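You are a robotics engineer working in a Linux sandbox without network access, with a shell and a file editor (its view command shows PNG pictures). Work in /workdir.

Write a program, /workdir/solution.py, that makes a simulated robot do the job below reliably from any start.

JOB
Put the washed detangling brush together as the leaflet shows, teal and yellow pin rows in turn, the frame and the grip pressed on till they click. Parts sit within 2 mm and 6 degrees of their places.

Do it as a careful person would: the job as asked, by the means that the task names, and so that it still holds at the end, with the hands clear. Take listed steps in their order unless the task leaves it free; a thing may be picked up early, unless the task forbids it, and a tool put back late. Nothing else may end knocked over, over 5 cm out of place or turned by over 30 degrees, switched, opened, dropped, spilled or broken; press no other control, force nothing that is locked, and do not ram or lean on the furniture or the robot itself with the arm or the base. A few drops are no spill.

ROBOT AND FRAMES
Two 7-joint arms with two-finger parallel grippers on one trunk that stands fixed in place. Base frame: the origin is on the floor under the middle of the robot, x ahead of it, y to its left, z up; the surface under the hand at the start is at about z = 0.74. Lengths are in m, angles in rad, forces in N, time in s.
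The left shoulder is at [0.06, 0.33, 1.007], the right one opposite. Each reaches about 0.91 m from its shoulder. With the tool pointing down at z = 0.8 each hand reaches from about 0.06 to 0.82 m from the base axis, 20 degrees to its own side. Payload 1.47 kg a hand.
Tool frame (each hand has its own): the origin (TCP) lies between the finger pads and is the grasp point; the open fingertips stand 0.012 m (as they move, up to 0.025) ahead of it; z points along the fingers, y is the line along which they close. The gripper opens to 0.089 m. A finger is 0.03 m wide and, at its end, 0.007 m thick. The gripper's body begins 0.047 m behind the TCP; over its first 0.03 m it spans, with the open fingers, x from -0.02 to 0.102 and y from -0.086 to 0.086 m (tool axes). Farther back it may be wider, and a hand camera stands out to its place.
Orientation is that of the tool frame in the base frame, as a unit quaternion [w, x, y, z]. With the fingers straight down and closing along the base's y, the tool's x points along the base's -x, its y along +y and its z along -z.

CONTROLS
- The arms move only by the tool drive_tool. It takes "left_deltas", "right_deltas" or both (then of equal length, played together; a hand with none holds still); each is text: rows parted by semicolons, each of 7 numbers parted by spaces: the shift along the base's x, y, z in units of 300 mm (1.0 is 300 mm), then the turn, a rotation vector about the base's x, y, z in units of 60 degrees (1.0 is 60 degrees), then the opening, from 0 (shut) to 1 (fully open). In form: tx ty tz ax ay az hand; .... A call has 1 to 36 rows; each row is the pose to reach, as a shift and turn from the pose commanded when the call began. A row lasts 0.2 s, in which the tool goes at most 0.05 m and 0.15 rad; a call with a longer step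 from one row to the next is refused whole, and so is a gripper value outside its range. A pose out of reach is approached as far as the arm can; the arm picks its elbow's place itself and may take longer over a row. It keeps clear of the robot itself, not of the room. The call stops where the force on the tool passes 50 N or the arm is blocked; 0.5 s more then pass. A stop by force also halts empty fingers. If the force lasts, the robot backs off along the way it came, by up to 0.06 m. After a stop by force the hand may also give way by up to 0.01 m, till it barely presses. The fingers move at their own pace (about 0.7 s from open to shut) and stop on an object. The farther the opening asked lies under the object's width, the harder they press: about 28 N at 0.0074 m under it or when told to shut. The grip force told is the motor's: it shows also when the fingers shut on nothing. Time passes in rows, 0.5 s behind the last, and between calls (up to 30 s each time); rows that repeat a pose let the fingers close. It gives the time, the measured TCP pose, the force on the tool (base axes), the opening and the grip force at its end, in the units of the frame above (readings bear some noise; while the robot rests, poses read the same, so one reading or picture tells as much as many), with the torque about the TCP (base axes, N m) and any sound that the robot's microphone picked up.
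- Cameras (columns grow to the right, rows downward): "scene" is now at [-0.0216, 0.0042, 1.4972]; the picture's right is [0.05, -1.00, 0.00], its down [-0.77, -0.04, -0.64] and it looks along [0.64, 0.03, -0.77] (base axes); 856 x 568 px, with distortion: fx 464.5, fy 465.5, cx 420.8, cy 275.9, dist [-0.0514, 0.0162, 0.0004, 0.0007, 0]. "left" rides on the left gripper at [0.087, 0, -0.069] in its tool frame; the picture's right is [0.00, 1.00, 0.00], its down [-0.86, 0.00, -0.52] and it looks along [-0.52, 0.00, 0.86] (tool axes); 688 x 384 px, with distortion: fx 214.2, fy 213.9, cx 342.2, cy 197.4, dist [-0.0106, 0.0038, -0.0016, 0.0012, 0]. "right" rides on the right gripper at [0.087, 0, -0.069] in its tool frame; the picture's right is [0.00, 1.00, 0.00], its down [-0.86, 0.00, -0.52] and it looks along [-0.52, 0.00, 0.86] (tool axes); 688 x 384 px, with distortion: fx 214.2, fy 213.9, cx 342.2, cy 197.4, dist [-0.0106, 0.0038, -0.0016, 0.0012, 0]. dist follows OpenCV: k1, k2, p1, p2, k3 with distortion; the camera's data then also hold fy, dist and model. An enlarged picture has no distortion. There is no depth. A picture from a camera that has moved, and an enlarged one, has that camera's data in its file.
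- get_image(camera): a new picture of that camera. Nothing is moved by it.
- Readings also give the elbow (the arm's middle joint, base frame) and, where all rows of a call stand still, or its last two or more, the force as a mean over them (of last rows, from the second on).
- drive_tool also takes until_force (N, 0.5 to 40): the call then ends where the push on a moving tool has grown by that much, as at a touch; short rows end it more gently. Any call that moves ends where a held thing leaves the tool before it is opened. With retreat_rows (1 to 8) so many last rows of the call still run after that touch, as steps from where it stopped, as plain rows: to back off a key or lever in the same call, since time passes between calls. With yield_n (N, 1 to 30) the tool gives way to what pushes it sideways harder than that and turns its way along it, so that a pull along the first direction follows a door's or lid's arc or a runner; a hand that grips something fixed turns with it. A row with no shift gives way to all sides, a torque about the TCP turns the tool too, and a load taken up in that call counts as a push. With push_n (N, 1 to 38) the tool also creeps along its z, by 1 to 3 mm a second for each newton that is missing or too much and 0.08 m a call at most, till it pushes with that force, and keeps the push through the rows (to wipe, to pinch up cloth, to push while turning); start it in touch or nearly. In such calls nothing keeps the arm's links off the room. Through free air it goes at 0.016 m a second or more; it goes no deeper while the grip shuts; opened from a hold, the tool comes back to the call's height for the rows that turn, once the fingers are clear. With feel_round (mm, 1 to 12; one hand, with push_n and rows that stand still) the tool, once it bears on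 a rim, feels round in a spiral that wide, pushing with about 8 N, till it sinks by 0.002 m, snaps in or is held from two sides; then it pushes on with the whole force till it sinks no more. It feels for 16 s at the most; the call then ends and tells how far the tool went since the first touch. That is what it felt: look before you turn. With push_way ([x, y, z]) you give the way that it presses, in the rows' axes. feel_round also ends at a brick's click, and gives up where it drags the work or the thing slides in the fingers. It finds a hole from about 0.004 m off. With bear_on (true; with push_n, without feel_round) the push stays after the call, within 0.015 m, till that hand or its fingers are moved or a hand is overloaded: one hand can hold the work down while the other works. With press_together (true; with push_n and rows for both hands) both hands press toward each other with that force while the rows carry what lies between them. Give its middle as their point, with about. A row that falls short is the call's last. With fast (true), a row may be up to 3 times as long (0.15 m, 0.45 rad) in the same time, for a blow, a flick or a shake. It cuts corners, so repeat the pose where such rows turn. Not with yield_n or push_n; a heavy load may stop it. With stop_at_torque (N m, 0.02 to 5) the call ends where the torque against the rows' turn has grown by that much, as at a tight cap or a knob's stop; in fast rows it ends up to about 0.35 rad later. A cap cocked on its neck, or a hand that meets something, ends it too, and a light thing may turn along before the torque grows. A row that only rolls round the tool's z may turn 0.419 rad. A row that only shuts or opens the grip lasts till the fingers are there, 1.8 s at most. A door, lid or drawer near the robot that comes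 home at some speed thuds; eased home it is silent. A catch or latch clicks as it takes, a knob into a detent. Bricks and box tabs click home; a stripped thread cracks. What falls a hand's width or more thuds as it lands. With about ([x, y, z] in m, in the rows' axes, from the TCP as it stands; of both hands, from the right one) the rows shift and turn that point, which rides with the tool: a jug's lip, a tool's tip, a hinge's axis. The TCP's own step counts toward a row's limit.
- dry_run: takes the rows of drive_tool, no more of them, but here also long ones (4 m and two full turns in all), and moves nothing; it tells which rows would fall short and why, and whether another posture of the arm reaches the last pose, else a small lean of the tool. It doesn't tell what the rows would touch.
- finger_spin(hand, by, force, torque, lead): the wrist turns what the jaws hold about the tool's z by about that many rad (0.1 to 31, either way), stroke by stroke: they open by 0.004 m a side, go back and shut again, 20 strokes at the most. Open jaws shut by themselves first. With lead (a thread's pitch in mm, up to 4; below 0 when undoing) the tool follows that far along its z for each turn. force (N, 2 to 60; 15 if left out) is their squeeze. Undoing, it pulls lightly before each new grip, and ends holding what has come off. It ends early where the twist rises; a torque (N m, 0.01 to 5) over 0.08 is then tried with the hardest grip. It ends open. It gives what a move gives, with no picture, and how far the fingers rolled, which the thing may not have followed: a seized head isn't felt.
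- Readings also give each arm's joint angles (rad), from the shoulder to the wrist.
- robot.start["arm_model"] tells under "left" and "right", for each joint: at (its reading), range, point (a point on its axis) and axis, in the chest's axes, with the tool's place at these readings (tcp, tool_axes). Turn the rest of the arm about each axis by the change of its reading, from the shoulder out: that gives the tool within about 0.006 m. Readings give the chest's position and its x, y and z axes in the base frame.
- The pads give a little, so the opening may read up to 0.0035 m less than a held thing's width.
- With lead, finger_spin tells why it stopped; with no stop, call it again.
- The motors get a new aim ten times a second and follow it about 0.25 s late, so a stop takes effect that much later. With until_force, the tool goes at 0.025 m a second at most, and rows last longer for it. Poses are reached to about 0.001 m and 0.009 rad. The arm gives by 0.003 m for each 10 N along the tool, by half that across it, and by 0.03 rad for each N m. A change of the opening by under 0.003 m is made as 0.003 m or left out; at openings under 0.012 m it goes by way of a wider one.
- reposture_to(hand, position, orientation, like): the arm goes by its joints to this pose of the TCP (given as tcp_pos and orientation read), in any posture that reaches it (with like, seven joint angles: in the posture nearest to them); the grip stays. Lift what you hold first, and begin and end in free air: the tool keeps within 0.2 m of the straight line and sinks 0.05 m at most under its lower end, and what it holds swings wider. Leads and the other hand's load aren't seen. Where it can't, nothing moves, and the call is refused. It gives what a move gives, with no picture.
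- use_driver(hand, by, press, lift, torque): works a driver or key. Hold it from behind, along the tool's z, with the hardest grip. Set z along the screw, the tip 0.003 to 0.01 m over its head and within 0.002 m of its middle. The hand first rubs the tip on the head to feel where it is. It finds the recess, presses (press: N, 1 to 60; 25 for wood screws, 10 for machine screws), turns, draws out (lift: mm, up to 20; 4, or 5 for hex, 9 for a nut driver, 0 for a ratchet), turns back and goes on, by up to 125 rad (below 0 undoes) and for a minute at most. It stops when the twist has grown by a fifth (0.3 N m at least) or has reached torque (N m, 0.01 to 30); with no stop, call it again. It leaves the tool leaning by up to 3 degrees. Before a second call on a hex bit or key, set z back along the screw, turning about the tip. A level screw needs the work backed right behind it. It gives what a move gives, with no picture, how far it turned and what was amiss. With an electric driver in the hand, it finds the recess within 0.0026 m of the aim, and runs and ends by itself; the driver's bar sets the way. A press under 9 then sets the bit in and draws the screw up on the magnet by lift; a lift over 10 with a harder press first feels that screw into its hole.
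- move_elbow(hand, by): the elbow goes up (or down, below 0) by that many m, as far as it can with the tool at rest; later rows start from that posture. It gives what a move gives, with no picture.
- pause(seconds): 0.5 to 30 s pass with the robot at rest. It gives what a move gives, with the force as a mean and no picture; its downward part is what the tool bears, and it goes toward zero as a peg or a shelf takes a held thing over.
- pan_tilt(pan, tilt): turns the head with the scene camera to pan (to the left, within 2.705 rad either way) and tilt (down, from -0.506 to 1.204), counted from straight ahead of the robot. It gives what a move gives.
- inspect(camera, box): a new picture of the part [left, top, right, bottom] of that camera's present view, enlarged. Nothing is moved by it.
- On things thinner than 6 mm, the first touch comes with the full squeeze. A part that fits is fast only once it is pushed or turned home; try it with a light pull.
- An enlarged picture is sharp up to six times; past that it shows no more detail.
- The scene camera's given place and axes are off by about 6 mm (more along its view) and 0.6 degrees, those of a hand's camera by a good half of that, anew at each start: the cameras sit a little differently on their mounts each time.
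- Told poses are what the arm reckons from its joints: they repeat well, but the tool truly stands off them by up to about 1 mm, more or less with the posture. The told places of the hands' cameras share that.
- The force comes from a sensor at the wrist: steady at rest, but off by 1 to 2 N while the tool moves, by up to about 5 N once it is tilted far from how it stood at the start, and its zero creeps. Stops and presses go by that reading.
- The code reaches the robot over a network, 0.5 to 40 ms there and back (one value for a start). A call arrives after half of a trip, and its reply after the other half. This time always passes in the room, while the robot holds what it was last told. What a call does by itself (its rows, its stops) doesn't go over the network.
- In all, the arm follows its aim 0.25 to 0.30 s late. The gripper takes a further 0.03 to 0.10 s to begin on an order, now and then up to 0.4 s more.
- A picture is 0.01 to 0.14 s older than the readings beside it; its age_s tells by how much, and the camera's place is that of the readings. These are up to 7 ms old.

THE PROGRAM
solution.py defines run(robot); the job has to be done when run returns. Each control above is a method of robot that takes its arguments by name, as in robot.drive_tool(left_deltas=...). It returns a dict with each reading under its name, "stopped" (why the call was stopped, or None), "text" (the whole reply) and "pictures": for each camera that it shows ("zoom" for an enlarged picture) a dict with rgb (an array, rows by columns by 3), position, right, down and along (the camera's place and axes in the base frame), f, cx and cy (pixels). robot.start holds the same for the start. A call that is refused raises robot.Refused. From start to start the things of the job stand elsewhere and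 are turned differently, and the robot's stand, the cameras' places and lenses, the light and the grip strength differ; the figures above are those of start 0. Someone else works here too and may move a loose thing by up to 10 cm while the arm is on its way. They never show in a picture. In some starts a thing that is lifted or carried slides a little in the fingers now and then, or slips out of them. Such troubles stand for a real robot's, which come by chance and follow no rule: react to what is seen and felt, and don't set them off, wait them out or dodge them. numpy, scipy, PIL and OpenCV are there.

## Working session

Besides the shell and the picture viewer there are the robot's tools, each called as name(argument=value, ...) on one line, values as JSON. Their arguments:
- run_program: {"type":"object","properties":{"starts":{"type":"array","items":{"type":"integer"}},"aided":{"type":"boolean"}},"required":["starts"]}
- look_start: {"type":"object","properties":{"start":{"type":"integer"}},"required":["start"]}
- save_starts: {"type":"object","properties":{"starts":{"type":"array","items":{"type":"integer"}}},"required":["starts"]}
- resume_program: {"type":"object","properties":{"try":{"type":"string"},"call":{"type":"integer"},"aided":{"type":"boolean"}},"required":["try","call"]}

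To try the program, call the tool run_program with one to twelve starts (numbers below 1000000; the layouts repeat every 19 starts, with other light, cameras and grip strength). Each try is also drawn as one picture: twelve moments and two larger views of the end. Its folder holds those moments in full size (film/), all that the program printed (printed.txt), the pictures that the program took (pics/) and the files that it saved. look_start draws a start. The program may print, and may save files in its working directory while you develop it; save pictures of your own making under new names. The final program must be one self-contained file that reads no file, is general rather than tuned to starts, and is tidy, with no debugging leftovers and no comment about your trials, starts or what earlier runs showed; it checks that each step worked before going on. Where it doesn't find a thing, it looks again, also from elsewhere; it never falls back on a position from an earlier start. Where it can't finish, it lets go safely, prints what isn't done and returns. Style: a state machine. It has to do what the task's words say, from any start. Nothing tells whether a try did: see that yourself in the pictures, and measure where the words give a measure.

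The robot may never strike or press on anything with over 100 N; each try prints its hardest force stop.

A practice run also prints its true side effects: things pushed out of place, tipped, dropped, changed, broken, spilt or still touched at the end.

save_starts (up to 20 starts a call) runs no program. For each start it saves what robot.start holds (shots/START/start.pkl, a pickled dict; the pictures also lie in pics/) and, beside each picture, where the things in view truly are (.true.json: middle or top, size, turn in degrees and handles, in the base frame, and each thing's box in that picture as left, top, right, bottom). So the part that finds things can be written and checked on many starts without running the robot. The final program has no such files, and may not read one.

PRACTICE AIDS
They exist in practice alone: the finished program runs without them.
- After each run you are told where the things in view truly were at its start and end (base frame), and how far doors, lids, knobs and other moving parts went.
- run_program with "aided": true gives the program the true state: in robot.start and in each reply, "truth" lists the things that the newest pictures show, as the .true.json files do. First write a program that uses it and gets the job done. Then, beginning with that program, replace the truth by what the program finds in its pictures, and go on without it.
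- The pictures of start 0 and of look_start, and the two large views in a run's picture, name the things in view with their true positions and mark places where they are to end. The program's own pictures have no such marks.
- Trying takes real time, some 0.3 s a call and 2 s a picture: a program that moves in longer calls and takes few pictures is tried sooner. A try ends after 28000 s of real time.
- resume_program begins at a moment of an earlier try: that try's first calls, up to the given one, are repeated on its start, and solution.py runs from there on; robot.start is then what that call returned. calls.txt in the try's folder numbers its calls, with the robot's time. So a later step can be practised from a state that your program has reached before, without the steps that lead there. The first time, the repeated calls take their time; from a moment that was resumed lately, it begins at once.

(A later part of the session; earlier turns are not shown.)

```bash
cd /workdir && sed -n 1,330p src/b_vision.py
```

```text
# ---------------------------------------------------------------- pictures

def disc_kernel(radius):
    size = 2 * max(1, int(round(radius))) + 1
    return cv2.getStructuringElement(cv2.MORPH_ELLIPSE, (size, size))


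def camera_pose(picture):
    u, _, v = np.linalg.svd(np.array([picture["right"], picture["down"], picture["along"]]).T)
    pose = shift(*picture["position"])
    pose[:3, :3] = u @ v
    return pose


def box_around(picture, pose, points):
    """The part of a camera's view that holds the points."""
    local = apply(inverse(pose), points)
    u = local[:, :2] / np.maximum(local[:, 2:], 0.02) * picture["f"] + [picture["cx"], picture["cy"]]
    size = np.array(picture["rgb"].shape[1::-1])
    low = np.clip(u.min(0) - 2, 0, size - 40)
    high = np.clip(u.max(0) + 2, low + 40, size)
    return [int(v) for v in (*low, *high)]


GREY = (0.0, 0.11, -0.1)


def is_neutral(tones):
    """Tones are the logarithms of green, of red over green and of blue over green."""
    return (np.abs(tones - GREY)[..., 1:] < 0.2).all(-1)


def grown(strong, weak):
    """A colour's mask with the paler parts that touch it, as under glare."""
    _, labels = cv2.connectedComponents((strong | weak).view(np.uint8))
    return np.isin(labels, np.unique(labels[strong]))


class View:
    """An enlarged picture, with zoom pixels to the mm. Things in it are pairs of a shape and its pose."""

    def __init__(self, picture, correction=np.eye(4), fingers=()):
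        self.told = camera_pose(picture)
        self.pose = self.told @ correction
        self.to_camera = inverse(self.pose)
        self.f, self.centre = picture["f"], np.array([picture["cx"], picture["cy"]])
        self.fingers = list(fingers)
        self.image = cv2.GaussianBlur(picture["rgb"].astype(np.float32), (0, 0), 0.8)
        self.size = np.array(self.image.shape[1::-1])
        red, green, blue = np.log(self.image + 4).transpose(2, 0, 1)
        red, blue, lit = red - green, blue - green, self.image.max(2) > 22
        self.tones = np.stack([green, red, blue], -1)
        neutral = is_neutral(self.tones) & (green > np.median(green))
        _, grey_red, grey_blue = self.grey = np.median(self.tones[neutral], 0) if neutral.mean() > 0.02 else GREY
        self.zoom = self.scale(self.point(self.size / 2, BOARD)) * MM
        stride = max(4, int(2.2 * self.zoom))
        coarse = np.clip(self.tones[::stride, ::stride] * 60 + 128, 0, 255).astype(np.uint8)
        self.around = (cv2.resize(cv2.medianBlur(coarse, 21), tuple(self.size)) - 128.0) / 60
        pale_yellow = blue < np.minimum(2.2 * self.around[..., 2], -0.4) - 0.2
        self.masks = {"purple": grown(lit & (blue > 0.2) & (red > 0.15), (blue > grey_blue + 0.13) & (red > grey_red)),
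                      "teal": grown(lit & (red < -0.3) & (blue > -0.5), lit & (red < grey_red - 0.25)),
                      "yellow": grown(lit & (blue < -1.05), lit & pale_yellow),
                      "grey": is_neutral(self.tones) & (green > 4.0)}
        self.gates = {name: cv2.dilate(mask.astype(np.float32), disc_kernel(2)) for name, mask in self.masks.items()}

    def project(self, local):
        return local[..., :2] / np.maximum(local[..., 2:], 0.01) * self.f + self.centre

    def pixels(self, points):
        return self.project(apply(self.to_camera, points))

    def point(self, pixel, z):
        ray = self.pose[:3, :3] @ np.r_[(pixel - self.centre) / self.f, 1]
        return self.pose[:3, 3] + ray * (z - self.pose[2, 3]) / min(ray[2], -0.05)

    def moved_along_sight(self, point, rise):
        """The shift that changes a point's height but not its place in the picture."""
        return shift(*self.point(self.pixels(point), point[2] + rise) - point)

    def scale(self, point):
        """Pixels to the metre at a point."""
        return self.f / max(apply(self.to_camera, point)[2], 0.03)

    def paint(self, things, origin=(0, 0), size=None):
        """The outlines of things, as a mask of the picture or of a window in it."""
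        canvas = np.zeros(tuple((self.size if size is None else size)[::-1]), np.uint8)
        for shape, pose in things:
            local = self.to_camera @ pose
            for lump in shape.lumps:
                u = np.clip(self.project(apply(local, lump)) - origin, -9000, 9000)
                cv2.fillConvexPoly(canvas, cv2.convexHull((u * 16).astype(np.int32)), 1, shift=4)
        return canvas.view(bool)

    def outline(self, things):
        """The pixels of things, and those within a millimetre of them."""
        return cv2.dilate(self.paint(things).view(np.uint8), disc_kernel(self.zoom)).view(bool)

    def hidden(self, local, things):
        """Which of the points (camera frame) lie behind one of the things."""
        result = np.zeros(len(local), bool)
        nearer = local * (1 - 0.4 * MM / length(local, axis=1))[:, None]
        for shape, pose in things:
            a, b, c = apply(self.to_camera @ pose, shape.triangles).transpose(1, 0, 2)
            normal = np.cross(b - a, c - a)
            offset = (normal * a).sum(1)
            a, b, c, normal, offset = (v[offset < 0] for v in (a, b, c, normal, offset))
            behind = nearer @ normal.T < offset
            for p, q in ((a, b), (b, c), (c, a)):
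                behind &= nearer @ np.cross(p, q).T <= 0
            result |= behind.any(1)
        return result

    def shows(self, shape, pose):
        """Whether most of a thing is in the picture and not behind the fingers."""
        local = apply(self.to_camera @ pose, shape.skin)
        u = self.project(local)
        return np.mean((u > 0).all(1) & (u < self.size).all(1) & ~self.hidden(local, self.fingers)) > 0.7

    def edge_points(self, shape, pose, others):
        """The numbers of those edge points of a shape that the picture should show."""
        to_camera = self.to_camera @ pose
        local = apply(to_camera, shape.points)
        first, second = (((n @ to_camera[:3, :3].T) * unit(local)).sum(1) < -0.02 for n in shape.normals)
        u = self.project(local)
        inside = (u > 4).all(1) & (u < self.size - 5).all(1)
        shown = np.flatnonzero(inside & ((first != second) | (first & second & shape.sharp)))
        return shown[~self.hidden(local[shown], [(shape, pose), *others, *self.fingers])]

    def steps_across(self, u, normals, span, colour):
        """Places and strengths of the changes in colour along short lines through the pixels u."""
        across, along = np.arange(-span - 2.0, span + 3), np.arange(-2.0, 3)
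        line = u[:, None] + across[None, :, None] * normals[:, None]
        grid = line[:, :, None] + along[:, None] * (normals @ [[0, 1], [-1, 0]])[:, None, None]
        grid = grid.reshape(len(u), -1, 2).astype(np.float32)
        colours = cv2.remap(self.image, grid, None, cv2.INTER_LINEAR, borderMode=cv2.BORDER_REPLICATE)
        colours = colours.reshape(len(u), len(across), len(along), 3).mean(2)
        slope = length(colours[:, 2:] - colours[:, :-2], axis=2)
        before, here, after = slope[:, :-2], slope[:, 1:-1], slope[:, 2:]
        peak = (here > before) & (here >= after)
        places = across[2:-2] + peak * 0.5 * (before - after) / np.minimum(before - 2 * here + after, -1e-6)
        noise = 3 * np.percentile(slope, 25) + 0.5
        strength = peak * np.maximum(here - noise, 0)
        strength = strength / (strength + noise)
        if colour:
            strength *= cv2.remap(self.gates[colour], line[:, 2:-2].astype(np.float32), None, cv2.INTER_LINEAR)
        return places, strength

    def evidence(self, kind, pose, others, width):
        """What the picture shows within about so many mm of a part's edges, if enough of them are in view.

        For each edge point: how it moves with the part, and the steps in colour near it; and the width in pixels.
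        """
        shape, to_camera = kind.shape, self.to_camera @ pose
        shown = self.edge_points(shape, pose, others)
        if len(shown) < 25:
            return None
        local = apply(to_camera, shape.points[shown])
        u = self.project(local)
        ahead = self.project(local + 1e-4 * shape.directions[shown] @ to_camera[:3, :3].T)
        normals = unit(ahead - u) @ [[0, 1], [-1, 0]]
        sigma = max(0.7, width * MM * self.scale(kind.middle(pose)))
        pull = np.c_[normals * self.f, -(normals * (u - self.centre)).sum(1)] / local[:, 2:] @ to_camera[:3, :3]
        jacobian = np.c_[pull, np.cross(shape.points[shown] - shape.middle, pull)]
        return jacobian, *self.steps_across(u, normals, int(3 * sigma) + 4, kind.colour), sigma


class Sighting:
    """A part fitted to views. support: the share of its edges found; cover: of its outline in its colour."""

    def __init__(self, views, kind, pose, support=0.0, cover=0.0):
        self.views, self.kind, self.pose, self.support, self.cover = views, kind, pose, support, cover

    @property
    def score(self):
        return self.support * self.cover

    @property
    def likely(self):
        return self.good or (self.kind.colour is not None and self.support > 0.2 and self.cover > 0.75)

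    @property
    def good(self):
        return self.support > {PAD: 0.5, FRAME: 0.58}.get(self.kind, 0.45) and self.cover > 0.5


class Slack:
    """How far a part may be from a guess: in mm along and across an axis, in degrees about it and off it."""

    def __init__(self, along, across, about, off, axis=UP):
        self.along, self.across, self.about, self.off, self.axis = along, across, about, off, axis

    def spread(self, pose):
        """The same, for the part's own three shifts and three turns."""
        share = (self.axis @ pose[:3, :3]) ** 2
        return np.r_[MM * (self.along * share + self.across * (1 - share)),
                     DEG * (self.about * share + self.off * (1 - share))]


def fit(views, kind, guess, slack, others=(), blur=2.0, start=np.zeros(6)):
    """Fits a part's edges to a view or to several. others may hide it; blur: how far (mm) they are sought at first."""
    views, spread, to_middle = np.atleast_1d(views), slack.spread(guess), shift(*kind.shape.middle)
    offset, found = start, []
    pose = guess @ to_middle @ motion(offset) @ inverse(to_middle)
    for width in [w for w in (4, 3, 2, 1.4, 1.0, 0.7, 0.5, 0.35, 0.25, 0.18) if w <= blur]:
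        evidence = [view.evidence(kind, pose, others, width) for view in views]
        if None in evidence:
            return Sighting(views, kind, guess)
        step = np.zeros(6)
        for _ in range(10):
            matrix, vector, found = np.diag(spread ** -2), -offset / spread ** 2, []
            for jacobian, places, strength, sigma in evidence:
                weights = strength * np.exp(-0.5 * ((places - (jacobian @ step)[:, None]) / sigma) ** 2)
                total = weights.sum(1)
                aims = (weights * places).sum(1) / np.maximum(total, 1e-9)
                trust = total / (total + 0.15) / sigma ** 2 * min(1.0, 12 / width / len(total))
                matrix, vector = matrix + jacobian.T @ (jacobian * trust[:, None]), vector + jacobian.T @ (trust * aims)
                found.append(np.minimum(total / 0.3, 1).mean())
            step = np.linalg.solve(matrix, vector)
        offset = offset + step
        pose = guess @ to_middle @ motion(offset) @ inverse(to_middle)
    cover = np.mean([colour_cover(view, kind, pose, others) for view in views])
    return Sighting(views, kind, pose, np.mean(found), cover)


def colour_cover(view, kind, pose, others):
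    """The share of what should show of a part that has its colour."""
    if kind is PAD:
        return 1.0
    to_camera = view.to_camera @ pose
    local = apply(to_camera, kind.shape.skin)
    facing = -((kind.shape.skin_normals @ to_camera[:3, :3].T) * unit(local)).sum(1)
    u = view.project(local).round().astype(int)
    shown = np.flatnonzero((facing > 0.1) & (u >= 0).all(1) & (u < view.size).all(1))
    shown = shown[~view.hidden(local[shown], [(kind.shape, pose), *others, *view.fingers])]
    if len(shown) < 10:
        return 0.0
    return np.average(view.gates[kind.colour or "grey"][u[shown, 1], u[shown, 0]], weights=facing[shown])


def best_of(sightings):
    return max(sightings, key=lambda s: s.score)


def measure(view, kind, guess, slack, others=()):
    """The best of several fits that start from different sides of the guess."""
    spread = slack.spread(guess)
    loose = np.flatnonzero(spread > np.repeat([1.6 * MM, 3.5 * DEG], 3))
    starts = [np.zeros(6)] + [k * spread * np.eye(6)[i] for i in loose for k in (-1, 1)]
    best = best_of([fit(view, kind, guess, slack, others, 0.7)]
                   + [fit(view, kind, guess, slack, others, 2.0, start) for start in starts])
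    for repeat in kind.repeats:
        other = best_of(fit(view, kind, best.pose @ shift(*k * repeat), slack, others, 1.0) for k in (-1, 1))
        best = other if other.score > best.score + 0.1 else best
    return best


# ---------------------------------------------------------------- finding parts

def blobs(mask, join):
    """The separate patches of a mask, as arrays of pixels."""
    joined = cv2.dilate(mask.astype(np.uint8), disc_kernel(join))
    count, labels = cv2.connectedComponents(joined)
    patches = [np.argwhere(mask & (labels == i))[:, ::-1] for i in range(1, count)]
    return [patch for patch in patches if len(patch) > 5]


def covered(view, kind, known):
    """The pixels that tell nothing of a loose part: where fingers or upper parts hide it, or have its colour."""
    upper = [thing for thing in known if thing[0] not in (BACK.shape, PAD.shape)]
    alike = [thing for thing in upper if any(k.shape is thing[0] and k.colour == kind.colour for k in SMALL)]
    return view.outline(alike + view.fingers) | (view.outline(upper) & ~view.masks[kind.colour])


class Patch:
    """A patch of a part's colour, to be matched with the part's outline. carried: things on the part, in its frame."""

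    def __init__(self, view, kind, pixels, blocked, carried):
        self.view, self.kind, self.carried = view, kind, carried
        self.support = TABLE if kind is BACK else BOARD
        self.place = view.point(pixels.mean(0), self.support + kind.height / 2)
        extent = length(kind.shape.size) * view.scale(self.place)
        self.plausible = 0.3 * extent < length(np.ptp(pixels, axis=0)) < 1.6 * extent
        self.low = low = np.maximum(pixels.mean(0) - 0.8 * extent, 0).astype(int)
        self.high = high = np.minimum(pixels.mean(0) + 0.8 * extent, view.size).astype(int)
        mask = np.zeros(blocked.shape, bool)
        mask[pixels[:, 1], pixels[:, 0]] = True
        window = np.s_[low[1]:high[1], low[0]:high[0]]
        self.mask, self.free, self.spread = mask[window], ~blocked[window], pixels.var(0).sum()

    def match(self, attitude, yaw, any_level):
        """How well the outline of the part turned like this can be laid over the patch, and the pose for that."""
        view, kind, size = self.view, self.kind, self.high - self.low
        pose, overlap = kind.resting(attitude, yaw, self.place[:2], self.support), 0.0
        for _ in range(3 if any_level else 2):
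            drawn = view.paint([(kind.shape, pose)], self.low, size) & self.free
            if self.carried:
                drawn &= ~view.paint([(shape, pose @ on) for shape, on in self.carried], self.low, size)
            m = cv2.moments(drawn.view(np.uint8), True)
            if m["m00"] < 5:
                break
            overlap = np.count_nonzero(drawn & self.mask) / np.count_nonzero(drawn | self.mask)
            middle = kind.middle(pose)
            seen_at = self.low + np.array([m["m10"], m["m01"]]) / m["m00"]
            way = view.point(view.pixels(self.place), middle[2]) - view.point(seen_at, middle[2])
            if any_level:
                too_large = np.sqrt((m["mu20"] + m["mu02"]) / m["m00"] / self.spread)
                way += (middle + way - view.pose[:3, 3]) * np.clip(too_large - 1, -0.15, 0.15)
            pose = shift(*way) @ pose
        return overlap, yaw, pose

    def poses(self, attitudes, any_level=False):
        """The poses that match best, the best first; none where the patch is nothing like the part."""
        options = []
        for attitude in attitudes:
            rough = [self.match(attitude, yaw * DEG, any_level) for yaw in range(0, 360, 12)]
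            _, yaw, _ = max(rough, key=lambda m: m[0])
            fine = [self.match(attitude, yaw + more * DEG, any_level) for more in range(-6, 7, 2)]
            options.append(max(fine, key=lambda m: m[0]))
        options.sort(key=lambda m: -m[0])
        return [pose for overlap, _, pose in options if options[0][0] > 0.4 and overlap > 0.8 * options[0][0]]


class Plan:
    """A view redrawn as seen from straight above; rows run along x, columns along y."""

    def __init__(self, view, low, high, z, cell):
        self.low, self.cell = np.array(low), cell
        x, y = np.meshgrid(*(np.arange(a, b, cell) for a, b in zip(low, high)), indexing="ij")
```

```bash
cd /workdir && sed -n 330,580p src/b_vision.py
```

```text
        x, y = np.meshgrid(*(np.arange(a, b, cell) for a, b in zip(low, high)), indexing="ij")
        self.places = np.stack([x, y], -1)
        self.grid = view.pixels(np.stack([x, y, np.full_like(x, z)], -1)).astype(np.float32)
        self.tones = cv2.remap(view.tones, self.grid, None, cv2.INTER_LINEAR, borderMode=cv2.BORDER_REPLICATE)
        self.seen = self.of(~view.paint(view.fingers))

    def of(self, mask):
        return cv2.remap(mask.view(np.uint8), self.grid, None, cv2.INTER_NEAREST).view(bool)

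    def cells(self, places):
        index = np.round((np.asarray(places)[..., :2] - self.low) / self.cell).astype(int)
        index = np.clip(index, 0, np.array(self.seen.shape) - 1)
        return index[..., 0], index[..., 1]

    def matches(self, features, template, spacing):
        """The three best places (score, xy, yaw) of a template, a function of the part's own x and y in mm."""
        reach = int(0.07 / self.cell)
        x, y = np.mgrid[-reach:reach + 1, -reach:reach + 1] * self.cell / MM
        best, yaws = np.full(self.seen.shape, -1.0), np.zeros(self.seen.shape)
        for yaw in np.arange(0, 180, 4) * DEG:
            kernel = template(x * np.cos(yaw) + y * np.sin(yaw), y * np.cos(yaw) - x * np.sin(yaw)).astype(np.float32)
            kernel = np.where(kernel > 0, kernel / kernel[kernel > 0].sum(), kernel / -kernel[kernel < 0].sum())
            for feature in features:
                score = cv2.filter2D((feature * self.seen).astype(np.float32), -1, kernel)
                yaws[score > best] = yaw
                best = np.maximum(best, score)
        found = []
        for _ in range(3):
            i = np.unravel_index(best.argmax(), best.shape)
            found.append((best[i], self.places[i], yaws[i]))
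            best[length(self.places - self.places[i], axis=-1) < spacing] = -1
        return found


def pad_template(x, y):
    slot = (np.abs(x - SLOT_PITCH * np.round(x / SLOT_PITCH)) < 3.1) & (np.abs(x) < 45) & (np.abs(y) < 21.5)
    return ((np.abs(x) < 49) & (np.abs(y) < 24)) - 2.0 * slot


def frame_template(x, y):
    outside, inside = np.maximum(np.abs(x) - 56, np.abs(y) - 30), np.maximum(np.abs(x) - 46, np.abs(y) - 19)
    return 2.0 * ((outside < 0) & (inside > 0)) - ((outside < 8) & (inside > -8))


def pattern_guesses(view, kind, low, high, cell, spacing):
    """Poses of the pad, by its stripes, or of the frame, a grey ring on wood or on the lighter table."""
    support = BOARD if kind is PAD else BOARD + 7 * MM
    plan = Plan(view, low, high, support + kind.height, cell)
    light = plan.tones[..., 0]
    neutral = is_neutral(plan.tones)
    if kind is PAD:
        stripes = np.clip((light - cv2.GaussianBlur(light, (0, 0), 5 * MM / cell)) / 0.3, -0.5, 0.5)
        found = plan.matches([stripes], pad_template, spacing)
    else:
        darker = cv2.morphologyEx(light, cv2.MORPH_CLOSE, disc_kernel(14 * MM / cell)) - light > 0.18
        blue = cv2.GaussianBlur(plan.tones[..., 2], (0, 0), 1)
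        bluer = (blue > view.grey[2] + 0.025) & (light > 4)
        found = plan.matches([neutral, neutral & darker, neutral & bluer], frame_template, spacing)
    return [kind.resting(np.eye(4), yaw, xy, support) for score, xy, yaw in found if score > 0.1]


def variants(view, kind, pose):
    """Other poses that a view may take for this one: turned over, at another level, or resting on an edge."""
    poses = [pose, kind.rolled(pose, 180)] if kind is GRIP and lean(pose) > 45 * DEG else [pose]
    rises = (-6, 6) if kind is BACK else () if kind in ROWS else (-8, 10)
    levels = [view.moved_along_sight(kind.middle(pose), rise * MM) for rise in rises]
    poses += [level @ p for p in poses for level in levels]
    if not kind.colour:
        for tilt in ((9, 0), (-9, 0), (0, 8), (0, -8)):
            poses.append(pose @ shift(z=kind.height) @ turn(*np.multiply(tilt, DEG)) @ shift(z=-kind.height))
    return poses


def leaning(view, kind, pose):
    """Poses of a flat part that lies higher up and askew, where a view shows it about like this one."""
    tilts = [(0, 0), (20, 0), (-20, 0), (0, 16), (0, -16)]
    return [view.moved_along_sight(kind.middle(pose), rise * MM) @ pose @ shift(z=kind.height)
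            @ turn(*np.multiply(tilt, DEG)) @ shift(z=-kind.height) for rise in (0, 12, 24) for tilt in tilts]


def spots(view, kind, known, low, high, cell):
    """Places between low and high where a view may show a part of this kind, the likeliest first."""
    if kind.colour:
        _, red, blue = view.tones.transpose(2, 0, 1)
        _, red_around, blue_around = view.around.transpose(2, 0, 1)
        diluted = {"teal": (red < np.minimum(red_around - 0.22, 0.03)) & (blue > -0.6),
                   "yellow": blue < np.minimum(blue_around - 0.25, -0.7), "purple": False}[kind.colour]
        mask = (view.masks[kind.colour] | diluted) & (view.image.max(2) > 22) & ~covered(view, kind, known)
        rated = []
        for patch in blobs(mask, 2):
            place = view.point(patch.mean(0), BOARD + kind.height / 2)
            outline = np.array([view.point(u, place[2])[:2] for u in cv2.convexHull(patch.astype(np.int32))[:, 0]])
            extent = max(cv2.minAreaRect(outline.astype(np.float32))[1]) / length(kind.shape.size)
            if 0.3 < extent < 1.8:
                rated.append((abs(np.log(extent)) + 2 * max(0, -kind.side * place[1]), place))
        places = [place for _, place in sorted(rated, key=lambda r: r[0])]
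    else:
        places = [pose[:3, 3] for pose in pattern_guesses(view, kind, low, high, cell, 0.05)]
    return [p for p in places if (p[:2] > low).all() and (p[:2] < high).all()]


def patches(view, kind, known, carried=()):
    """The patches of a part's colour that are about its size."""
    blocked = covered(view, kind, known)
    join = view.zoom * (4 if kind is BACK else 2.5)
    found = [Patch(view, kind, pixels, blocked, carried) for pixels in blobs(view.masks[kind.colour] & ~blocked, join)]
    return [patch for patch in found if patch.plausible]


def detect(view, kind, near, known=(), carried=(), fallen=False):
    """All parts of a kind that a hand's view shows at rest. fallen: whether a flat one may lie askew on something."""
    if kind.colour:
        attitudes = [np.eye(4)] + [ON_SIDE] * (kind in SMALL)
        guesses = [patch.poses(attitudes) for patch in patches(view, kind, known, carried)]
    else:
        guesses = [[pose] for pose in pattern_guesses(view, kind, near[:2] - 0.12, near[:2] + 0.12, 1.25 * MM, 8 * MM)]
    sightings = []
    for poses in filter(None, guesses):
        others = [*known, *[(shape, poses[0] @ on) for shape, on in carried]]
        level = [variant for pose in poses for variant in variants(view, kind, pose)]
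        height = 0.3 if kind in ROWS else 3
        rough = best_of(fit(view, kind, pose, Slack(height / 2, 8, 6, 1), others) for pose in level)
        best = measure(view, kind, rough.pose, Slack(height, 5, 3, 2), others)
        if fallen and not kind.colour and best.score < 0.7:
            tilted = leaning(view, kind, poses[0])
            rough = best_of(fit(view, kind, pose, Slack(6, 6, 8, 8), others, 3.0) for pose in tilted)
            askew = measure(view, kind, rough.pose, Slack(3, 3, 3, 4), others)
            best = askew if askew.score > best.score + 0.06 else best
        sightings.append(best)
    sightings = [s for s in sightings if s.likely and (kind.colour or view.shows(kind.shape, s.pose))]
    sightings.sort(key=lambda s: -s.score)
    return sightings if kind in ROWS else sightings[:1]


def triangulate(view, second, kind, pose, known):
    """The pose, moved along the first view's line of sight to where the second view has the part's colour."""
    rises = np.arange(TABLE, TABLE + 0.06, 1 * MM) - kind.middle(pose)[2]
    poses = [view.moved_along_sight(kind.middle(pose), rise) @ pose for rise in rises]
    coloured = np.where(covered(second, kind, known), 0.3, second.masks[kind.colour]).astype(np.float32)
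    u = np.array([second.pixels(apply(p, kind.shape.points[::5])) for p in poses], np.float32)
    return poses[cv2.remap(cv2.GaussianBlur(coloured, (0, 0), 3), u, None, cv2.INTER_LINEAR).mean(1).argmax()]


def examine(views, kind, near, known):
    """The small coloured part nearest to a place, however it lies, from two views. Lying flat is preferred."""
    attitudes = [turn(y=slope) @ turn(x=roll) for slope in np.arange(-72, 91, 18) * DEG
                 for roll in np.linspace(0, np.pi, 1 + 2 * round(5 * np.cos(slope)))]
    guesses, lying = [], []
    for view, second in (views, views[::-1]):
        for patch in sorted(patches(view, kind, known), key=lambda patch: length((patch.place - near)[:2]))[:1]:
            guesses += [triangulate(view, second, kind, pose, known) for pose in patch.poses(attitudes, True)[:16]]
            lying += [view.moved_along_sight(kind.middle(pose), rise) @ pose
                      for pose in patch.poses([ON_SIDE]) for rise in (0, TABLE - BOARD)]
    if not guesses:
        return []

    def sunk(sighting):
        return max(0.0, TABLE - apply(sighting.pose, kind.shape.vertices)[:, 2].min())

    def rating(sighting):
        flat = abs(sighting.pose[2, 1]) > 0.999
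        return (sighting.score + 0.04 * flat) * sighting.cover - max(0.0, sunk(sighting) - 3 * MM) / 0.03

    rough = max((fit(views, kind, pose, Slack(3, 3, 10, 10), known, 3.0) for pose in guesses), key=rating)
    found = [measure(views, kind, kind.rolled(rough.pose, roll), Slack(1.5, 1.5, 5, 6), known)
             for roll in ((0, 90, 180, 270) if kind is GRIP else (0,))]
    found += [measure(views, kind, pose, Slack(0.8, 3, 5, 0.5), known) for pose in lying if kind in ROWS]
    best = max(found, key=rating)
    best.pose = shift(z=sunk(best)) @ best.pose
    return [best] if best.likely and not is_grip(best, known) else []


def is_grip(sighting, known):
    """Whether what was taken for a teal row fits the grip better."""
    middle = sighting.kind.middle(sighting.pose)
    return sighting.kind is TEAL_ROW and any(
        grip.score > sighting.score and length(GRIP.middle(grip.pose) - middle) < 0.03
        for view in sighting.views for grip in detect(view, GRIP, middle, known))


def clutter(views, kind, pose, known):
    """Points on what lies round a part: the boards and, where two views agree on them, their rails and other rows."""
    def wood(view):
        return (view.tones[..., 2] < view.grey[2] - 0.22) & (view.tones[..., 1] > 0)

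    def edges(view):
        slope = length(np.gradient(cv2.GaussianBlur(view.tones[..., 0], (0, 0), 0.5 * view.zoom)), axis=0)
        return wood(view) & (slope * view.zoom > 0.05)

    def rows(view):
        return view.masks["teal"] | view.masks["yellow"]

    def shown(mask_of, heights):
        across = np.arange(-0.06, 0.06, 2 * MM)
        points = np.stack(np.meshgrid(across, across, heights), -1).reshape(len(across), -1, 3)
        points += [*kind.middle(pose)[:2], 0]
        agreed = np.ones(points.shape[:2], bool)
        for view in views:
            mask = mask_of(view) & ~view.outline([(kind.shape, pose), *known, *view.fingers])
            u = view.pixels(points).astype(np.float32)
            agreed &= cv2.remap(mask.view(np.uint8), u, None, cv2.INTER_NEAREST).view(bool)
        return points[agreed]

    board = shown(wood, BOARD) - 2.5 * MM * UP
    if len(views) == 1:
        return board
    heights = np.arange(TABLE + 3 * MM, BOARD + TEAL_ROW.height, 3 * MM)
    return np.vstack([board, shown(edges, BOARD + 7 * MM), shown(rows, heights)])


class Survey:
    """What the head camera shows of the table: where parts may lie, free places, and how far back it is clear."""

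    LOW, HIGH, CELL = (0.15, -0.6), (1.0, 0.85), 2 * MM

    def __init__(self, view):
        self.view = view
        self.plan = plan = Plan(view, self.LOW, self.HIGH, TABLE, self.CELL)
        light = cv2.GaussianBlur(plan.tones[..., 0], (0, 0), 1)
        marks = cv2.morphologyEx(light, cv2.MORPH_BLACKHAT, disc_kernel(4)) > 0.11
        neutral = is_neutral(cv2.GaussianBlur(plan.tones, (0, 0), 1)) & plan.seen
        bare = neutral & ~marks & (light > np.median(light[neutral]) - 0.8)
        self.clearance = cv2.distanceTransform(np.pad(bare, 1).view(np.uint8), cv2.DIST_L2, 5)[1:-1, 1:-1] * self.CELL
        wood = (plan.tones[..., 2] < np.median(plan.tones[..., 2][neutral]) - 0.25) & (plan.tones[..., 1] > 0)
        count, labels = cv2.connectedComponents(cv2.morphologyEx(wood.view(np.uint8), cv2.MORPH_OPEN, disc_kernel(5)))
        patches = [plan.places[labels == i].astype(np.float32) for i in range(1, count)]
        boards = [p for p in patches if all(0.2 < side < 0.4 for side in cv2.minAreaRect(p)[1])]
        self.far = max((board[:, 0].max() for board in boards), default=0.85)

    def overreach(self, points):
        """How far any of the points reaches behind the parts boards, where the leaflet leans."""
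        return max(0.0, (points[:, 0] - self.far - 0.2 * np.maximum(points[:, 2] - TABLE, 0)).max())

    def spots(self, kind, known):
        return spots(self.view, kind, known, self.LOW, (self.far + 0.03, self.HIGH[1]), self.CELL)

    def free_place(self, wish, offsets, room, avoid=()):
        """The place nearest the wish with bare table round each offset, clear of the points to avoid."""
        places = self.plan.places[::4, ::4].reshape(-1, 2)
        clear = np.min([self.clearance[self.plan.cells(places + offset)] for offset in offsets], axis=0)
        for point in avoid:
            clear = np.minimum(clear, length(places - point[:2], axis=1) - 0.04)
        return places[np.argmin(length(places - wish, axis=1) + 20 * np.maximum(room - clear, 0))]
```

```bash
cd /workdir && mkdir -p bak/035 && cp -r src solution.py bak/035/ && md5sum solution.py && grep -nE "DEV|pickle|open\(|truth" solution.py
```

```text
1945b7c3cabd99445c41a77610ee06a2  solution.py
```

run_program(starts=[100,101,102,103,104,105,106,107,108,109], aided=false)

```text
start 100: the program ran to its end; ended at 557 s after 374 calls; force stops 0; side effects: none; picture: runs/035_start100/film.png
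truly, at the start (base frame, m): brush back middle [0.641, 0.156, 0.748], turned -74.0 degrees; slotted pad middle [0.557, 0.509, 0.753], turned -103.0 degrees; long pin row middle [0.573, -0.047, 0.763], turned -88.0 degrees; short pin row middle [0.673, -0.044, 0.76], turned -88.0 degrees; long pin row middle [0.575, -0.102, 0.763], turned -88.0 degrees; short pin row middle [0.675, -0.099, 0.76], turned -88.0 degrees; long pin row middle [0.576, -0.157, 0.763], turned -88.0 degrees; short pin row middle [0.676, -0.154, 0.76], turned -88.0 degrees; long pin row middle [0.578, -0.212, 0.763], turned -88.0 degrees; grey frame middle [0.663, 0.407, 0.759], turned -95.0 degrees; handle grip middle [0.742, 0.437, 0.755], turned -149.0 degrees; parts board middle [0.666, -0.134, 0.747], turned -88.0 degrees
truly, at the end (base frame, m): brush back middle [0.446, 0.054, 0.747], turned 90.0 degrees; slotted pad middle [0.446, 0.001, 0.753], turned 90.0 degrees; long pin row middle [0.446, -0.038, 0.766], turned -90.0 degrees; short pin row middle [0.446, 0.027, 0.763], turned -90.0 degrees; long pin row middle [0.446, -0.012, 0.766], turned -90.0 degrees; short pin row middle [0.446, -0.025, 0.763], turned -90.0 degrees; long pin row middle [0.446, 0.014, 0.766], turned -90.0 degrees; short pin row middle [0.446, 0.001, 0.763], turned -90.0 degrees; long pin row middle [0.446, 0.04, 0.766], turned -90.0 degrees; grey frame middle [0.446, 0.001, 0.76], turned 89.0 degrees; handle grip middle [0.446, 0.114, 0.756], turned 90.0 degrees; parts board middle [0.654, 0.437, 0.747], turned -95.0 degrees

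start 101: the program ran to its end; ended at 628 s after 430 calls; force stops 0; side effects: none; picture: runs/035_start101/film.png
truly, at the start (base frame, m): brush back middle [0.642, 0.12, 0.748], turned -24.0 degrees; slotted pad middle [0.514, 0.35, 0.753], turned 61.0 degrees; long pin row middle [0.563, -0.081, 0.763], turned -94.0 degrees; short pin row middle [0.663, -0.087, 0.76], turned -94.0 degrees; long pin row middle [0.56, -0.136, 0.763], turned -94.0 degrees; short pin row middle [0.66, -0.142, 0.76], turned -94.0 degrees; long pin row middle [0.557, -0.191, 0.763], turned -94.0 degrees; short pin row middle [0.656, -0.197, 0.76], turned -94.0 degrees; long pin row middle [0.553, -0.246, 0.763], turned -94.0 degrees; grey frame middle [0.646, 0.387, 0.759], turned -76.0 degrees; handle grip middle [0.629, 0.285, 0.755], turned 37.0 degrees; parts board middle [0.63, 0.414, 0.747], turned -76.0 degrees; parts board middle [0.648, -0.176, 0.747], turned -94.0 degrees
truly, at the end (base frame, m): brush back middle [0.446, 0.06, 0.747], turned 89.0 degrees; slotted pad middle [0.445, 0.006, 0.753], turned -91.0 degrees; long pin row middle [0.445, -0.033, 0.766], turned -91.0 degrees; short pin row middle [0.444, -0.02, 0.763], turned -91.0 degrees; long pin row middle [0.445, -0.006, 0.766], turned -91.0 degrees; short pin row middle [0.445, 0.006, 0.763], turned -91.0 degrees; long pin row middle [0.445, 0.02, 0.766], turned -91.0 degrees; short pin row middle [0.445, 0.032, 0.763], turned -91.0 degrees; long pin row middle [0.446, 0.045, 0.766], turned -91.0 degrees; grey frame middle [0.445, 0.007, 0.76], turned -91.0 degrees; handle grip middle [0.447, 0.12, 0.756], turned 89.0 degrees; parts board middle [0.629, 0.413, 0.747],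 turned -77.0 degrees; parts board middle [0.648, -0.176, 0.747], turned -94.0 degrees

start 102: the program ran to its end; ended at 929 s after 570 calls; force stops 0; side effects: none; picture: runs/035_start102/film.png
truly, at the start (base frame, m): brush back middle [0.631, 0.075, 0.748], turned 51.0 degrees; slotted pad middle [0.449, 0.297, 0.752], turned 23.0 degrees; long pin row middle [0.512, -0.103, 0.763], turned -94.0 degrees; short pin row middle [0.612, -0.111, 0.76], turned -94.0 degrees; long pin row middle [0.508, -0.158, 0.763], turned -94.0 degrees; short pin row middle [0.607, -0.166, 0.76], turned -94.0 degrees; long pin row middle [0.503, -0.213, 0.763], turned -94.0 degrees; short pin row middle [0.603, -0.22, 0.76], turned -94.0 degrees; long pin row middle [0.499, -0.268, 0.763], turned -94.0 degrees; grey frame middle [0.625, 0.319, 0.759], turned -92.0 degrees; handle grip middle [0.738, 0.35, 0.755], turned 120.0 degrees; parts board middle [0.595, -0.2, 0.747], turned -94.0 degrees; parts board middle [0.616, 0.349, 0.747], turned -92.0 degrees
truly, at the end (base frame, m): brush back middle [0.419, 0.095, 0.747], turned 90.0 degrees; slotted pad middle [0.419, 0.041, 0.753], turned -90.0 degrees; long pin row middle [0.42, 0.08, 0.766], turned -90.0 degrees; short pin row middle [0.42, 0.067, 0.763], turned -91.0 degrees; long pin row middle [0.419, 0.054, 0.766], turned 90.0 degrees; short pin row middle [0.419, 0.015, 0.763], turned -90.0 degrees; long pin row middle [0.419, 0.028, 0.766], turned -90.0 degrees; short pin row middle [0.42, 0.041, 0.763], turned -90.0 degrees; long pin row middle [0.419, 0.002, 0.766], turned -90.0 degrees; grey frame middle [0.419, 0.041, 0.76], turned 89.0 degrees; handle grip middle [0.42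, 0.154, 0.756], turned 90.0 degrees; parts board middle [0.616, 0.349, 0.747], turned -92.0 degrees; parts board middle [0.595, -0.2, 0.747], turned -94.0 degrees

start 103: the program ran to its end; ended at 552 s after 396 calls; force stops 0; side effects: none; picture: runs/035_start103/film.png
truly, at the start (base frame, m): brush back middle [0.564, 0.164, 0.748], turned -138.0 degrees; slotted pad middle [0.477, 0.375, 0.753], turned -164.0 degrees; long pin row middle [0.507, -0.023, 0.763], turned -90.0 degrees; short pin row middle [0.607, -0.024, 0.76], turned -90.0 degrees; long pin row middle [0.507, -0.078, 0.763], turned -90.0 degrees; short pin row middle [0.607, -0.079, 0.76], turned -90.0 degrees; long pin row middle [0.506, -0.133, 0.763], turned -90.0 degrees; short pin row middle [0.606, -0.134, 0.76], turned -90.0 degrees; long pin row middle [0.506, -0.188, 0.763], turned -90.0 degrees; grey frame middle [0.603, 0.462, 0.759], turned -82.0 degrees; handle grip middle [0.652, 0.524, 0.755], turned -96.0 degrees; parts board middle [0.597, -0.114, 0.747], turned -90.0 degrees; parts board middle [0.589, 0.491, 0.747], turned -82.0 degrees
truly, at the end (base frame, m): brush back middle [0.398, 0.079, 0.747], turned 90.0 degrees; slotted pad middle [0.398, 0.025, 0.753], turned 90.0 degrees; long pin row middle [0.398, 0.064, 0.766], turned -90.0 degrees; short pin row middle [0.398, 0.051, 0.763], turned -90.0 degrees; long pin row middle [0.397, -0.014, 0.766], turned -90.0 degrees; short pin row middle [0.398, 0.025, 0.763], turned -90.0 degrees; long pin row middle [0.398, 0.012, 0.766], turned -90.0 degrees; short pin row middle [0.398, -0.001, 0.763], turned -90.0 degrees; long pin row middle [0.398, 0.038, 0.766], turned -90.0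 degrees; grey frame middle [0.398, 0.025, 0.76], turned 90.0 degrees; handle grip middle [0.398, 0.138, 0.756], turned 90.0 degrees; parts board middle [0.589, 0.491, 0.747], turned -82.0 degrees

start 104: the program ran to its end; ended at 843 s after 545 calls; force stops 0; side effects: none; picture: runs/035_start104/film.png
truly, at the start (base frame, m): brush back middle [0.622, 0.189, 0.748], turned 161.0 degrees; slotted pad middle [0.551, 0.38, 0.753], turned -114.0 degrees; long pin row middle [0.623, 0.004, 0.763], turned -93.0 degrees; short pin row middle [0.723, 0.0, 0.76], turned -93.0 degrees; long pin row middle [0.621, -0.051, 0.763], turned -93.0 degrees; short pin row middle [0.721, -0.055, 0.76], turned -93.0 degrees; long pin row middle [0.618, -0.106, 0.763], turned -93.0 degrees; short pin row middle [0.718, -0.11, 0.76], turned -93.0 degrees; long pin row middle [0.616, -0.161, 0.763], turned -93.0 degrees; grey frame middle [0.694, 0.469, 0.759], turned -87.0 degrees; handle grip middle [0.793, 0.429, 0.755], turned 168.0 degrees; parts board middle [0.709, -0.09, 0.747], turned -93.0 degrees
truly, at the end (base frame, m): brush back middle [0.452, 0.062, 0.747], turned 89.0 degrees; slotted pad middle [0.451, 0.008, 0.753], turned 89.0 degrees; long pin row middle [0.452, 0.047, 0.766], turned -91.0 degrees; short pin row middle [0.451, 0.035, 0.763], turned -91.0 degrees; long pin row middle [0.451, 0.022, 0.766], turned -91.0 degrees; short pin row middle [0.451, -0.017, 0.763], turned -91.0 degrees; long pin row middle [0.451, -0.005, 0.766], turned -91.0 degrees; short pin row middle [0.451, 0.009, 0.763], turned -91.0 degrees; long pin row middle [0.451, -0.031, 0.766], turned -91.0 degrees; grey frame middle [0.451, 0.009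, 0.76], turned 89.0 degrees; handle grip middle [0.453, 0.122, 0.756], turned 89.0 degrees; parts board middle [0.683, 0.498, 0.747], turned -87.0 degrees

start 105: the program ran to its end; ended at 650 s after 436 calls; force stops 0; side effects: none; picture: runs/035_start105/film.png
truly, at the start (base frame, m): brush back middle [0.693, 0.233, 0.748], turned 107.0 degrees; slotted pad middle [0.506, 0.579, 0.753], turned -41.0 degrees; long pin row middle [0.544, 0.042, 0.763], turned -100.0 degrees; short pin row middle [0.643, 0.025, 0.76], turned -100.0 degrees; long pin row middle [0.535, -0.012, 0.763], turned -100.0 degrees; short pin row middle [0.633, -0.029, 0.76], turned -100.0 degrees; long pin row middle [0.525, -0.066, 0.763], turned -100.0 degrees; short pin row middle [0.623, -0.084, 0.76], turned -100.0 degrees; long pin row middle [0.515, -0.12, 0.763], turned -100.0 degrees; grey frame middle [0.649, 0.529, 0.759], turned -102.0 degrees; handle grip middle [0.748, 0.546, 0.755], turned 55.0 degrees; parts board middle [0.617, -0.062, 0.747], turned -100.0 degrees
truly, at the end (base frame, m): brush back middle [0.407, 0.084, 0.747], turned 90.0 degrees; slotted pad middle [0.406, 0.03, 0.753], turned -90.0 degrees; long pin row middle [0.406, 0.069, 0.766], turned -90.0 degrees; short pin row middle [0.406, 0.056, 0.763], turned -90.0 degrees; long pin row middle [0.407, 0.043, 0.766], turned -90.0 degrees; short pin row middle [0.407, 0.03, 0.763], turned -90.0 degrees; long pin row middle [0.406, -0.009, 0.766], turned -90.0 degrees; short pin row middle [0.407, 0.004, 0.763], turned -90.0 degrees; long pin row middle [0.407, 0.017, 0.766], turned -90.0 degrees; grey frame middle [0.407, 0.03, 0.76], turned 90.0 degrees; handle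 grip middle [0.407, 0.143, 0.756], turned -90.0 degrees; parts board middle [0.645, 0.56, 0.747], turned -102.0 degrees

start 106: the program ran to its end; ended at 577 s after 390 calls; force stops 0; side effects: none; picture: runs/035_start106/film.png
truly, at the start (base frame, m): brush back middle [0.608, 0.159, 0.748], turned -104.0 degrees; slotted pad middle [0.463, 0.392, 0.753], turned -89.0 degrees; long pin row middle [0.524, -0.026, 0.763], turned -91.0 degrees; short pin row middle [0.624, -0.028, 0.76], turned -91.0 degrees; long pin row middle [0.523, -0.081, 0.763], turned -91.0 degrees; short pin row middle [0.623, -0.083, 0.76], turned -91.0 degrees; long pin row middle [0.522, -0.136, 0.763], turned -91.0 degrees; short pin row middle [0.622, -0.138, 0.76], turned -91.0 degrees; long pin row middle [0.521, -0.191, 0.763], turned -91.0 degrees; grey frame middle [0.606, 0.424, 0.759], turned -92.0 degrees; handle grip middle [0.703, 0.457, 0.755], turned 98.0 degrees; parts board middle [0.597, 0.455, 0.747], turned -92.0 degrees; parts board middle [0.612, -0.118, 0.747], turned -91.0 degrees; leaflet middle [0.891, 0.134, 0.873], turned -89.0 degrees
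truly, at the end (base frame, m): brush back middle [0.406, 0.058, 0.747], turned 89.0 degrees; slotted pad middle [0.405, 0.004, 0.753], turned 89.0 degrees; long pin row middle [0.406, 0.043, 0.766], turned -91.0 degrees; short pin row middle [0.405, 0.031, 0.763], turned -91.0 degrees; long pin row middle [0.406, 0.018, 0.766], turned -91.0 degrees; short pin row middle [0.405, 0.005, 0.763], turned -91.0 degrees; long pin row middle [0.405, -0.008, 0.766], turned -91.0 degrees; short pin row middle [0.405, -0.021, 0.763], turned -91.0 degrees; long pin row middle [0.404, -0.034, 0.766], turned -91.0 degrees; grey frame middle [0.405, 0.005, 0.76], turned 90.0 degrees; handle grip middle [0.406, 0.118, 0.756], turned 89.0 degrees; parts board middle [0.597, 0.455, 0.747], turned -92.0 degrees

start 107: the program ran to its end; ended at 623 s after 407 calls; force stops 0; side effects: none; picture: runs/035_start107/film.png
truly, at the start (base frame, m): brush back middle [0.73, 0.142, 0.748], turned 134.0 degrees; slotted pad middle [0.553, 0.41, 0.753], turned -159.0 degrees; long pin row middle [0.605, -0.023, 0.763], turned -92.0 degrees; short pin row middle [0.705, -0.027, 0.76], turned -92.0 degrees; long pin row middle [0.603, -0.078, 0.763], turned -92.0 degrees; short pin row middle [0.703, -0.082, 0.76], turned -92.0 degrees; long pin row middle [0.6, -0.133, 0.763], turned -92.0 degrees; short pin row middle [0.7, -0.137, 0.76], turned -92.0 degrees; long pin row middle [0.598, -0.188, 0.763], turned -92.0 degrees; grey frame middle [0.718, 0.475, 0.759], turned -85.0 degrees; handle grip middle [0.801, 0.558, 0.755], turned 129.0 degrees; parts board middle [0.691, -0.117, 0.747], turned -92.0 degrees
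truly, at the end (base frame, m): brush back middle [0.457, 0.057, 0.747], turned 90.0 degrees; slotted pad middle [0.457, 0.004, 0.753], turned 90.0 degrees; long pin row middle [0.457, 0.043, 0.766], turned -90.0 degrees; short pin row middle [0.457, -0.022, 0.763], turned -90.0 degrees; long pin row middle [0.458, 0.017, 0.766], turned -90.0 degrees; short pin row middle [0.458, 0.004, 0.763], turned -90.0 degrees; long pin row middle [0.458, -0.009, 0.766], turned -90.0 degrees; short pin row middle [0.457, 0.03, 0.763], turned -90.0 degrees; long pin row middle [0.457, -0.035, 0.766], turned -90.0 degrees; grey frame middle [0.457, 0.004, 0.76], turned 90.0 degrees; handle grip middle [0.458, 0.117, 0.756], turned 90.0 degrees; parts board middle [0.705, 0.506, 0.747], turned -84.0 degrees

start 108: the program ran to its end; ended at 536 s after 368 calls; force stops 0; side effects: none; picture: runs/035_start108/film.png
truly, at the start (base frame, m): brush back middle [0.562, 0.256, 0.748], turned 9.0 degrees; slotted pad middle [0.481, 0.443, 0.753], turned -63.0 degrees; long pin row middle [0.497, 0.016, 0.763], turned -92.0 degrees; short pin row middle [0.597, 0.013, 0.76], turned -92.0 degrees; long pin row middle [0.495, -0.039, 0.763], turned -92.0 degrees; short pin row middle [0.595, -0.042, 0.76], turned -92.0 degrees; long pin row middle [0.494, -0.094, 0.763], turned -92.0 degrees; short pin row middle [0.594, -0.097, 0.76], turned -92.0 degrees; long pin row middle [0.492, -0.149, 0.763], turned -92.0 degrees; grey frame middle [0.61, 0.496, 0.759], turned -94.0 degrees; handle grip middle [0.688, 0.458, 0.755], turned -162.0 degrees; parts board middle [0.584, -0.076, 0.747], turned -92.0 degrees; parts board middle [0.602, 0.527, 0.747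], turned -94.0 degrees
truly, at the end (base frame, m): brush back middle [0.375, 0.057, 0.747], turned 91.0 degrees; slotted pad middle [0.376, 0.004, 0.753], turned -89.0 degrees; long pin row middle [0.375, 0.043, 0.766], turned -89.0 degrees; short pin row middle [0.375, 0.03, 0.763], turned -89.0 degrees; long pin row middle [0.375, 0.017, 0.766], turned -89.0 degrees; short pin row middle [0.376, 0.004, 0.763], turned -89.0 degrees; long pin row middle [0.376, -0.009, 0.766], turned -89.0 degrees; short pin row middle [0.376, -0.022, 0.763], turned -89.0 degrees; long pin row middle [0.377, -0.035, 0.766], turned -89.0 degrees; grey frame middle [0.376, 0.004, 0.76], turned 91.0 degrees; handle grip middle [0.374, 0.117, 0.756], turned 91.0 degrees; parts board middle [0.609, 0.529, 0.747], turned -93.0 degrees

start 109: the program ran to its end; ended at 734 s after 475 calls; force stops 0; side effects: none; picture: runs/035_start109/film.png
truly, at the start (base frame, m): brush back middle [0.665, 0.067, 0.748], turned 29.0 degrees; slotted pad middle [0.515, 0.355, 0.753], turned -170.0 degrees; long pin row middle [0.576, -0.125, 0.763], turned -96.0 degrees; short pin row middle [0.675, -0.135, 0.76], turned -96.0 degrees; long pin row middle [0.57, -0.18, 0.763], turned -96.0 degrees; short pin row middle [0.67, -0.19, 0.76], turned -96.0 degrees; long pin row middle [0.565, -0.235, 0.763], turned -96.0 degrees; short pin row middle [0.665, -0.244, 0.76], turned -96.0 degrees; long pin row middle [0.56, -0.29, 0.763], turned -96.0 degrees; grey frame middle [0.66, 0.377, 0.759], turned -86.0 degrees; handle grip middle [0.729, 0.403, 0.755], turned 75.0 degrees; parts board middle [0.657, -0.224, 0.747], turned -96.0 degrees
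truly, at the end (base frame, m): brush back middle [0.451, 0.061, 0.747], turned 91.0 degrees; slotted pad middle [0.452, 0.008, 0.753], turned 91.0 degrees; long pin row middle [0.453, -0.031, 0.766], turned -89.0 degrees; short pin row middle [0.453, -0.018, 0.763], turned -89.0 degrees; long pin row middle [0.452, -0.005, 0.766], turned -89.0 degrees; short pin row middle [0.452, 0.008, 0.763], turned -89.0 degrees; long pin row middle [0.452, 0.021, 0.766], turned -89.0 degrees; short pin row middle [0.452, 0.034, 0.763], turned -89.0 degrees; long pin row middle [0.451, 0.047, 0.766], turned 91.0 degrees; grey frame middle [0.452, 0.008, 0.76], turned 91.0 degrees; handle grip middle [0.451, 0.121, 0.756], turned -89.0 degrees; parts board middle [0.649, 0.408, 0.747], turned -86.0 degrees; parts board middle [0.657, -0.224, 0.747], turned -96.0 degrees
```

```bash
cd /workdir && md5sum solution.py runs/035_start100/solution.py; for s in 100 101 102 103 104 105 106 107 108 109; do echo "== $s: $(cat runs/035_start$s/printed.txt | head -5 | cut -c1-200) | $(wc -l < runs/035_start$s/calls.txt) calls"; done; ls runs/035_start102 runs/035_start102/film; ls runs/035_start102/pics | wc -l; cut -d' ' -f4- runs/035_start102/calls.txt | sort | uniq -c | sort -rn | head
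```

```text
1945b7c3cabd99445c41a77610ee06a2  solution.py
1945b7c3cabd99445c41a77610ee06a2  runs/035_start100/solution.py
== 100:  | 374 calls
== 101:  | 430 calls
== 102:  | 570 calls
== 103:  | 396 calls
== 104:  | 545 calls
== 105:  | 436 calls
== 106:  | 390 calls
== 107:  | 407 calls
== 108:  | 368 calls
== 109:  | 475 calls
runs/035_start102:
calls.txt
film
film.png
pics
printed.txt
solution.py

runs/035_start102/film:
00_0s.png
01_33s.png
02_72s.png
03_109s.png
04_157s.png
05_219s.png
06_287s.png
07_403s.png
08_563s.png
09_695s.png
10_813s.png
11_929s.png
258
    435 drive_tool
    124 inspect
      7 pan_tilt
      2 move_elbow
      2 get_image
```

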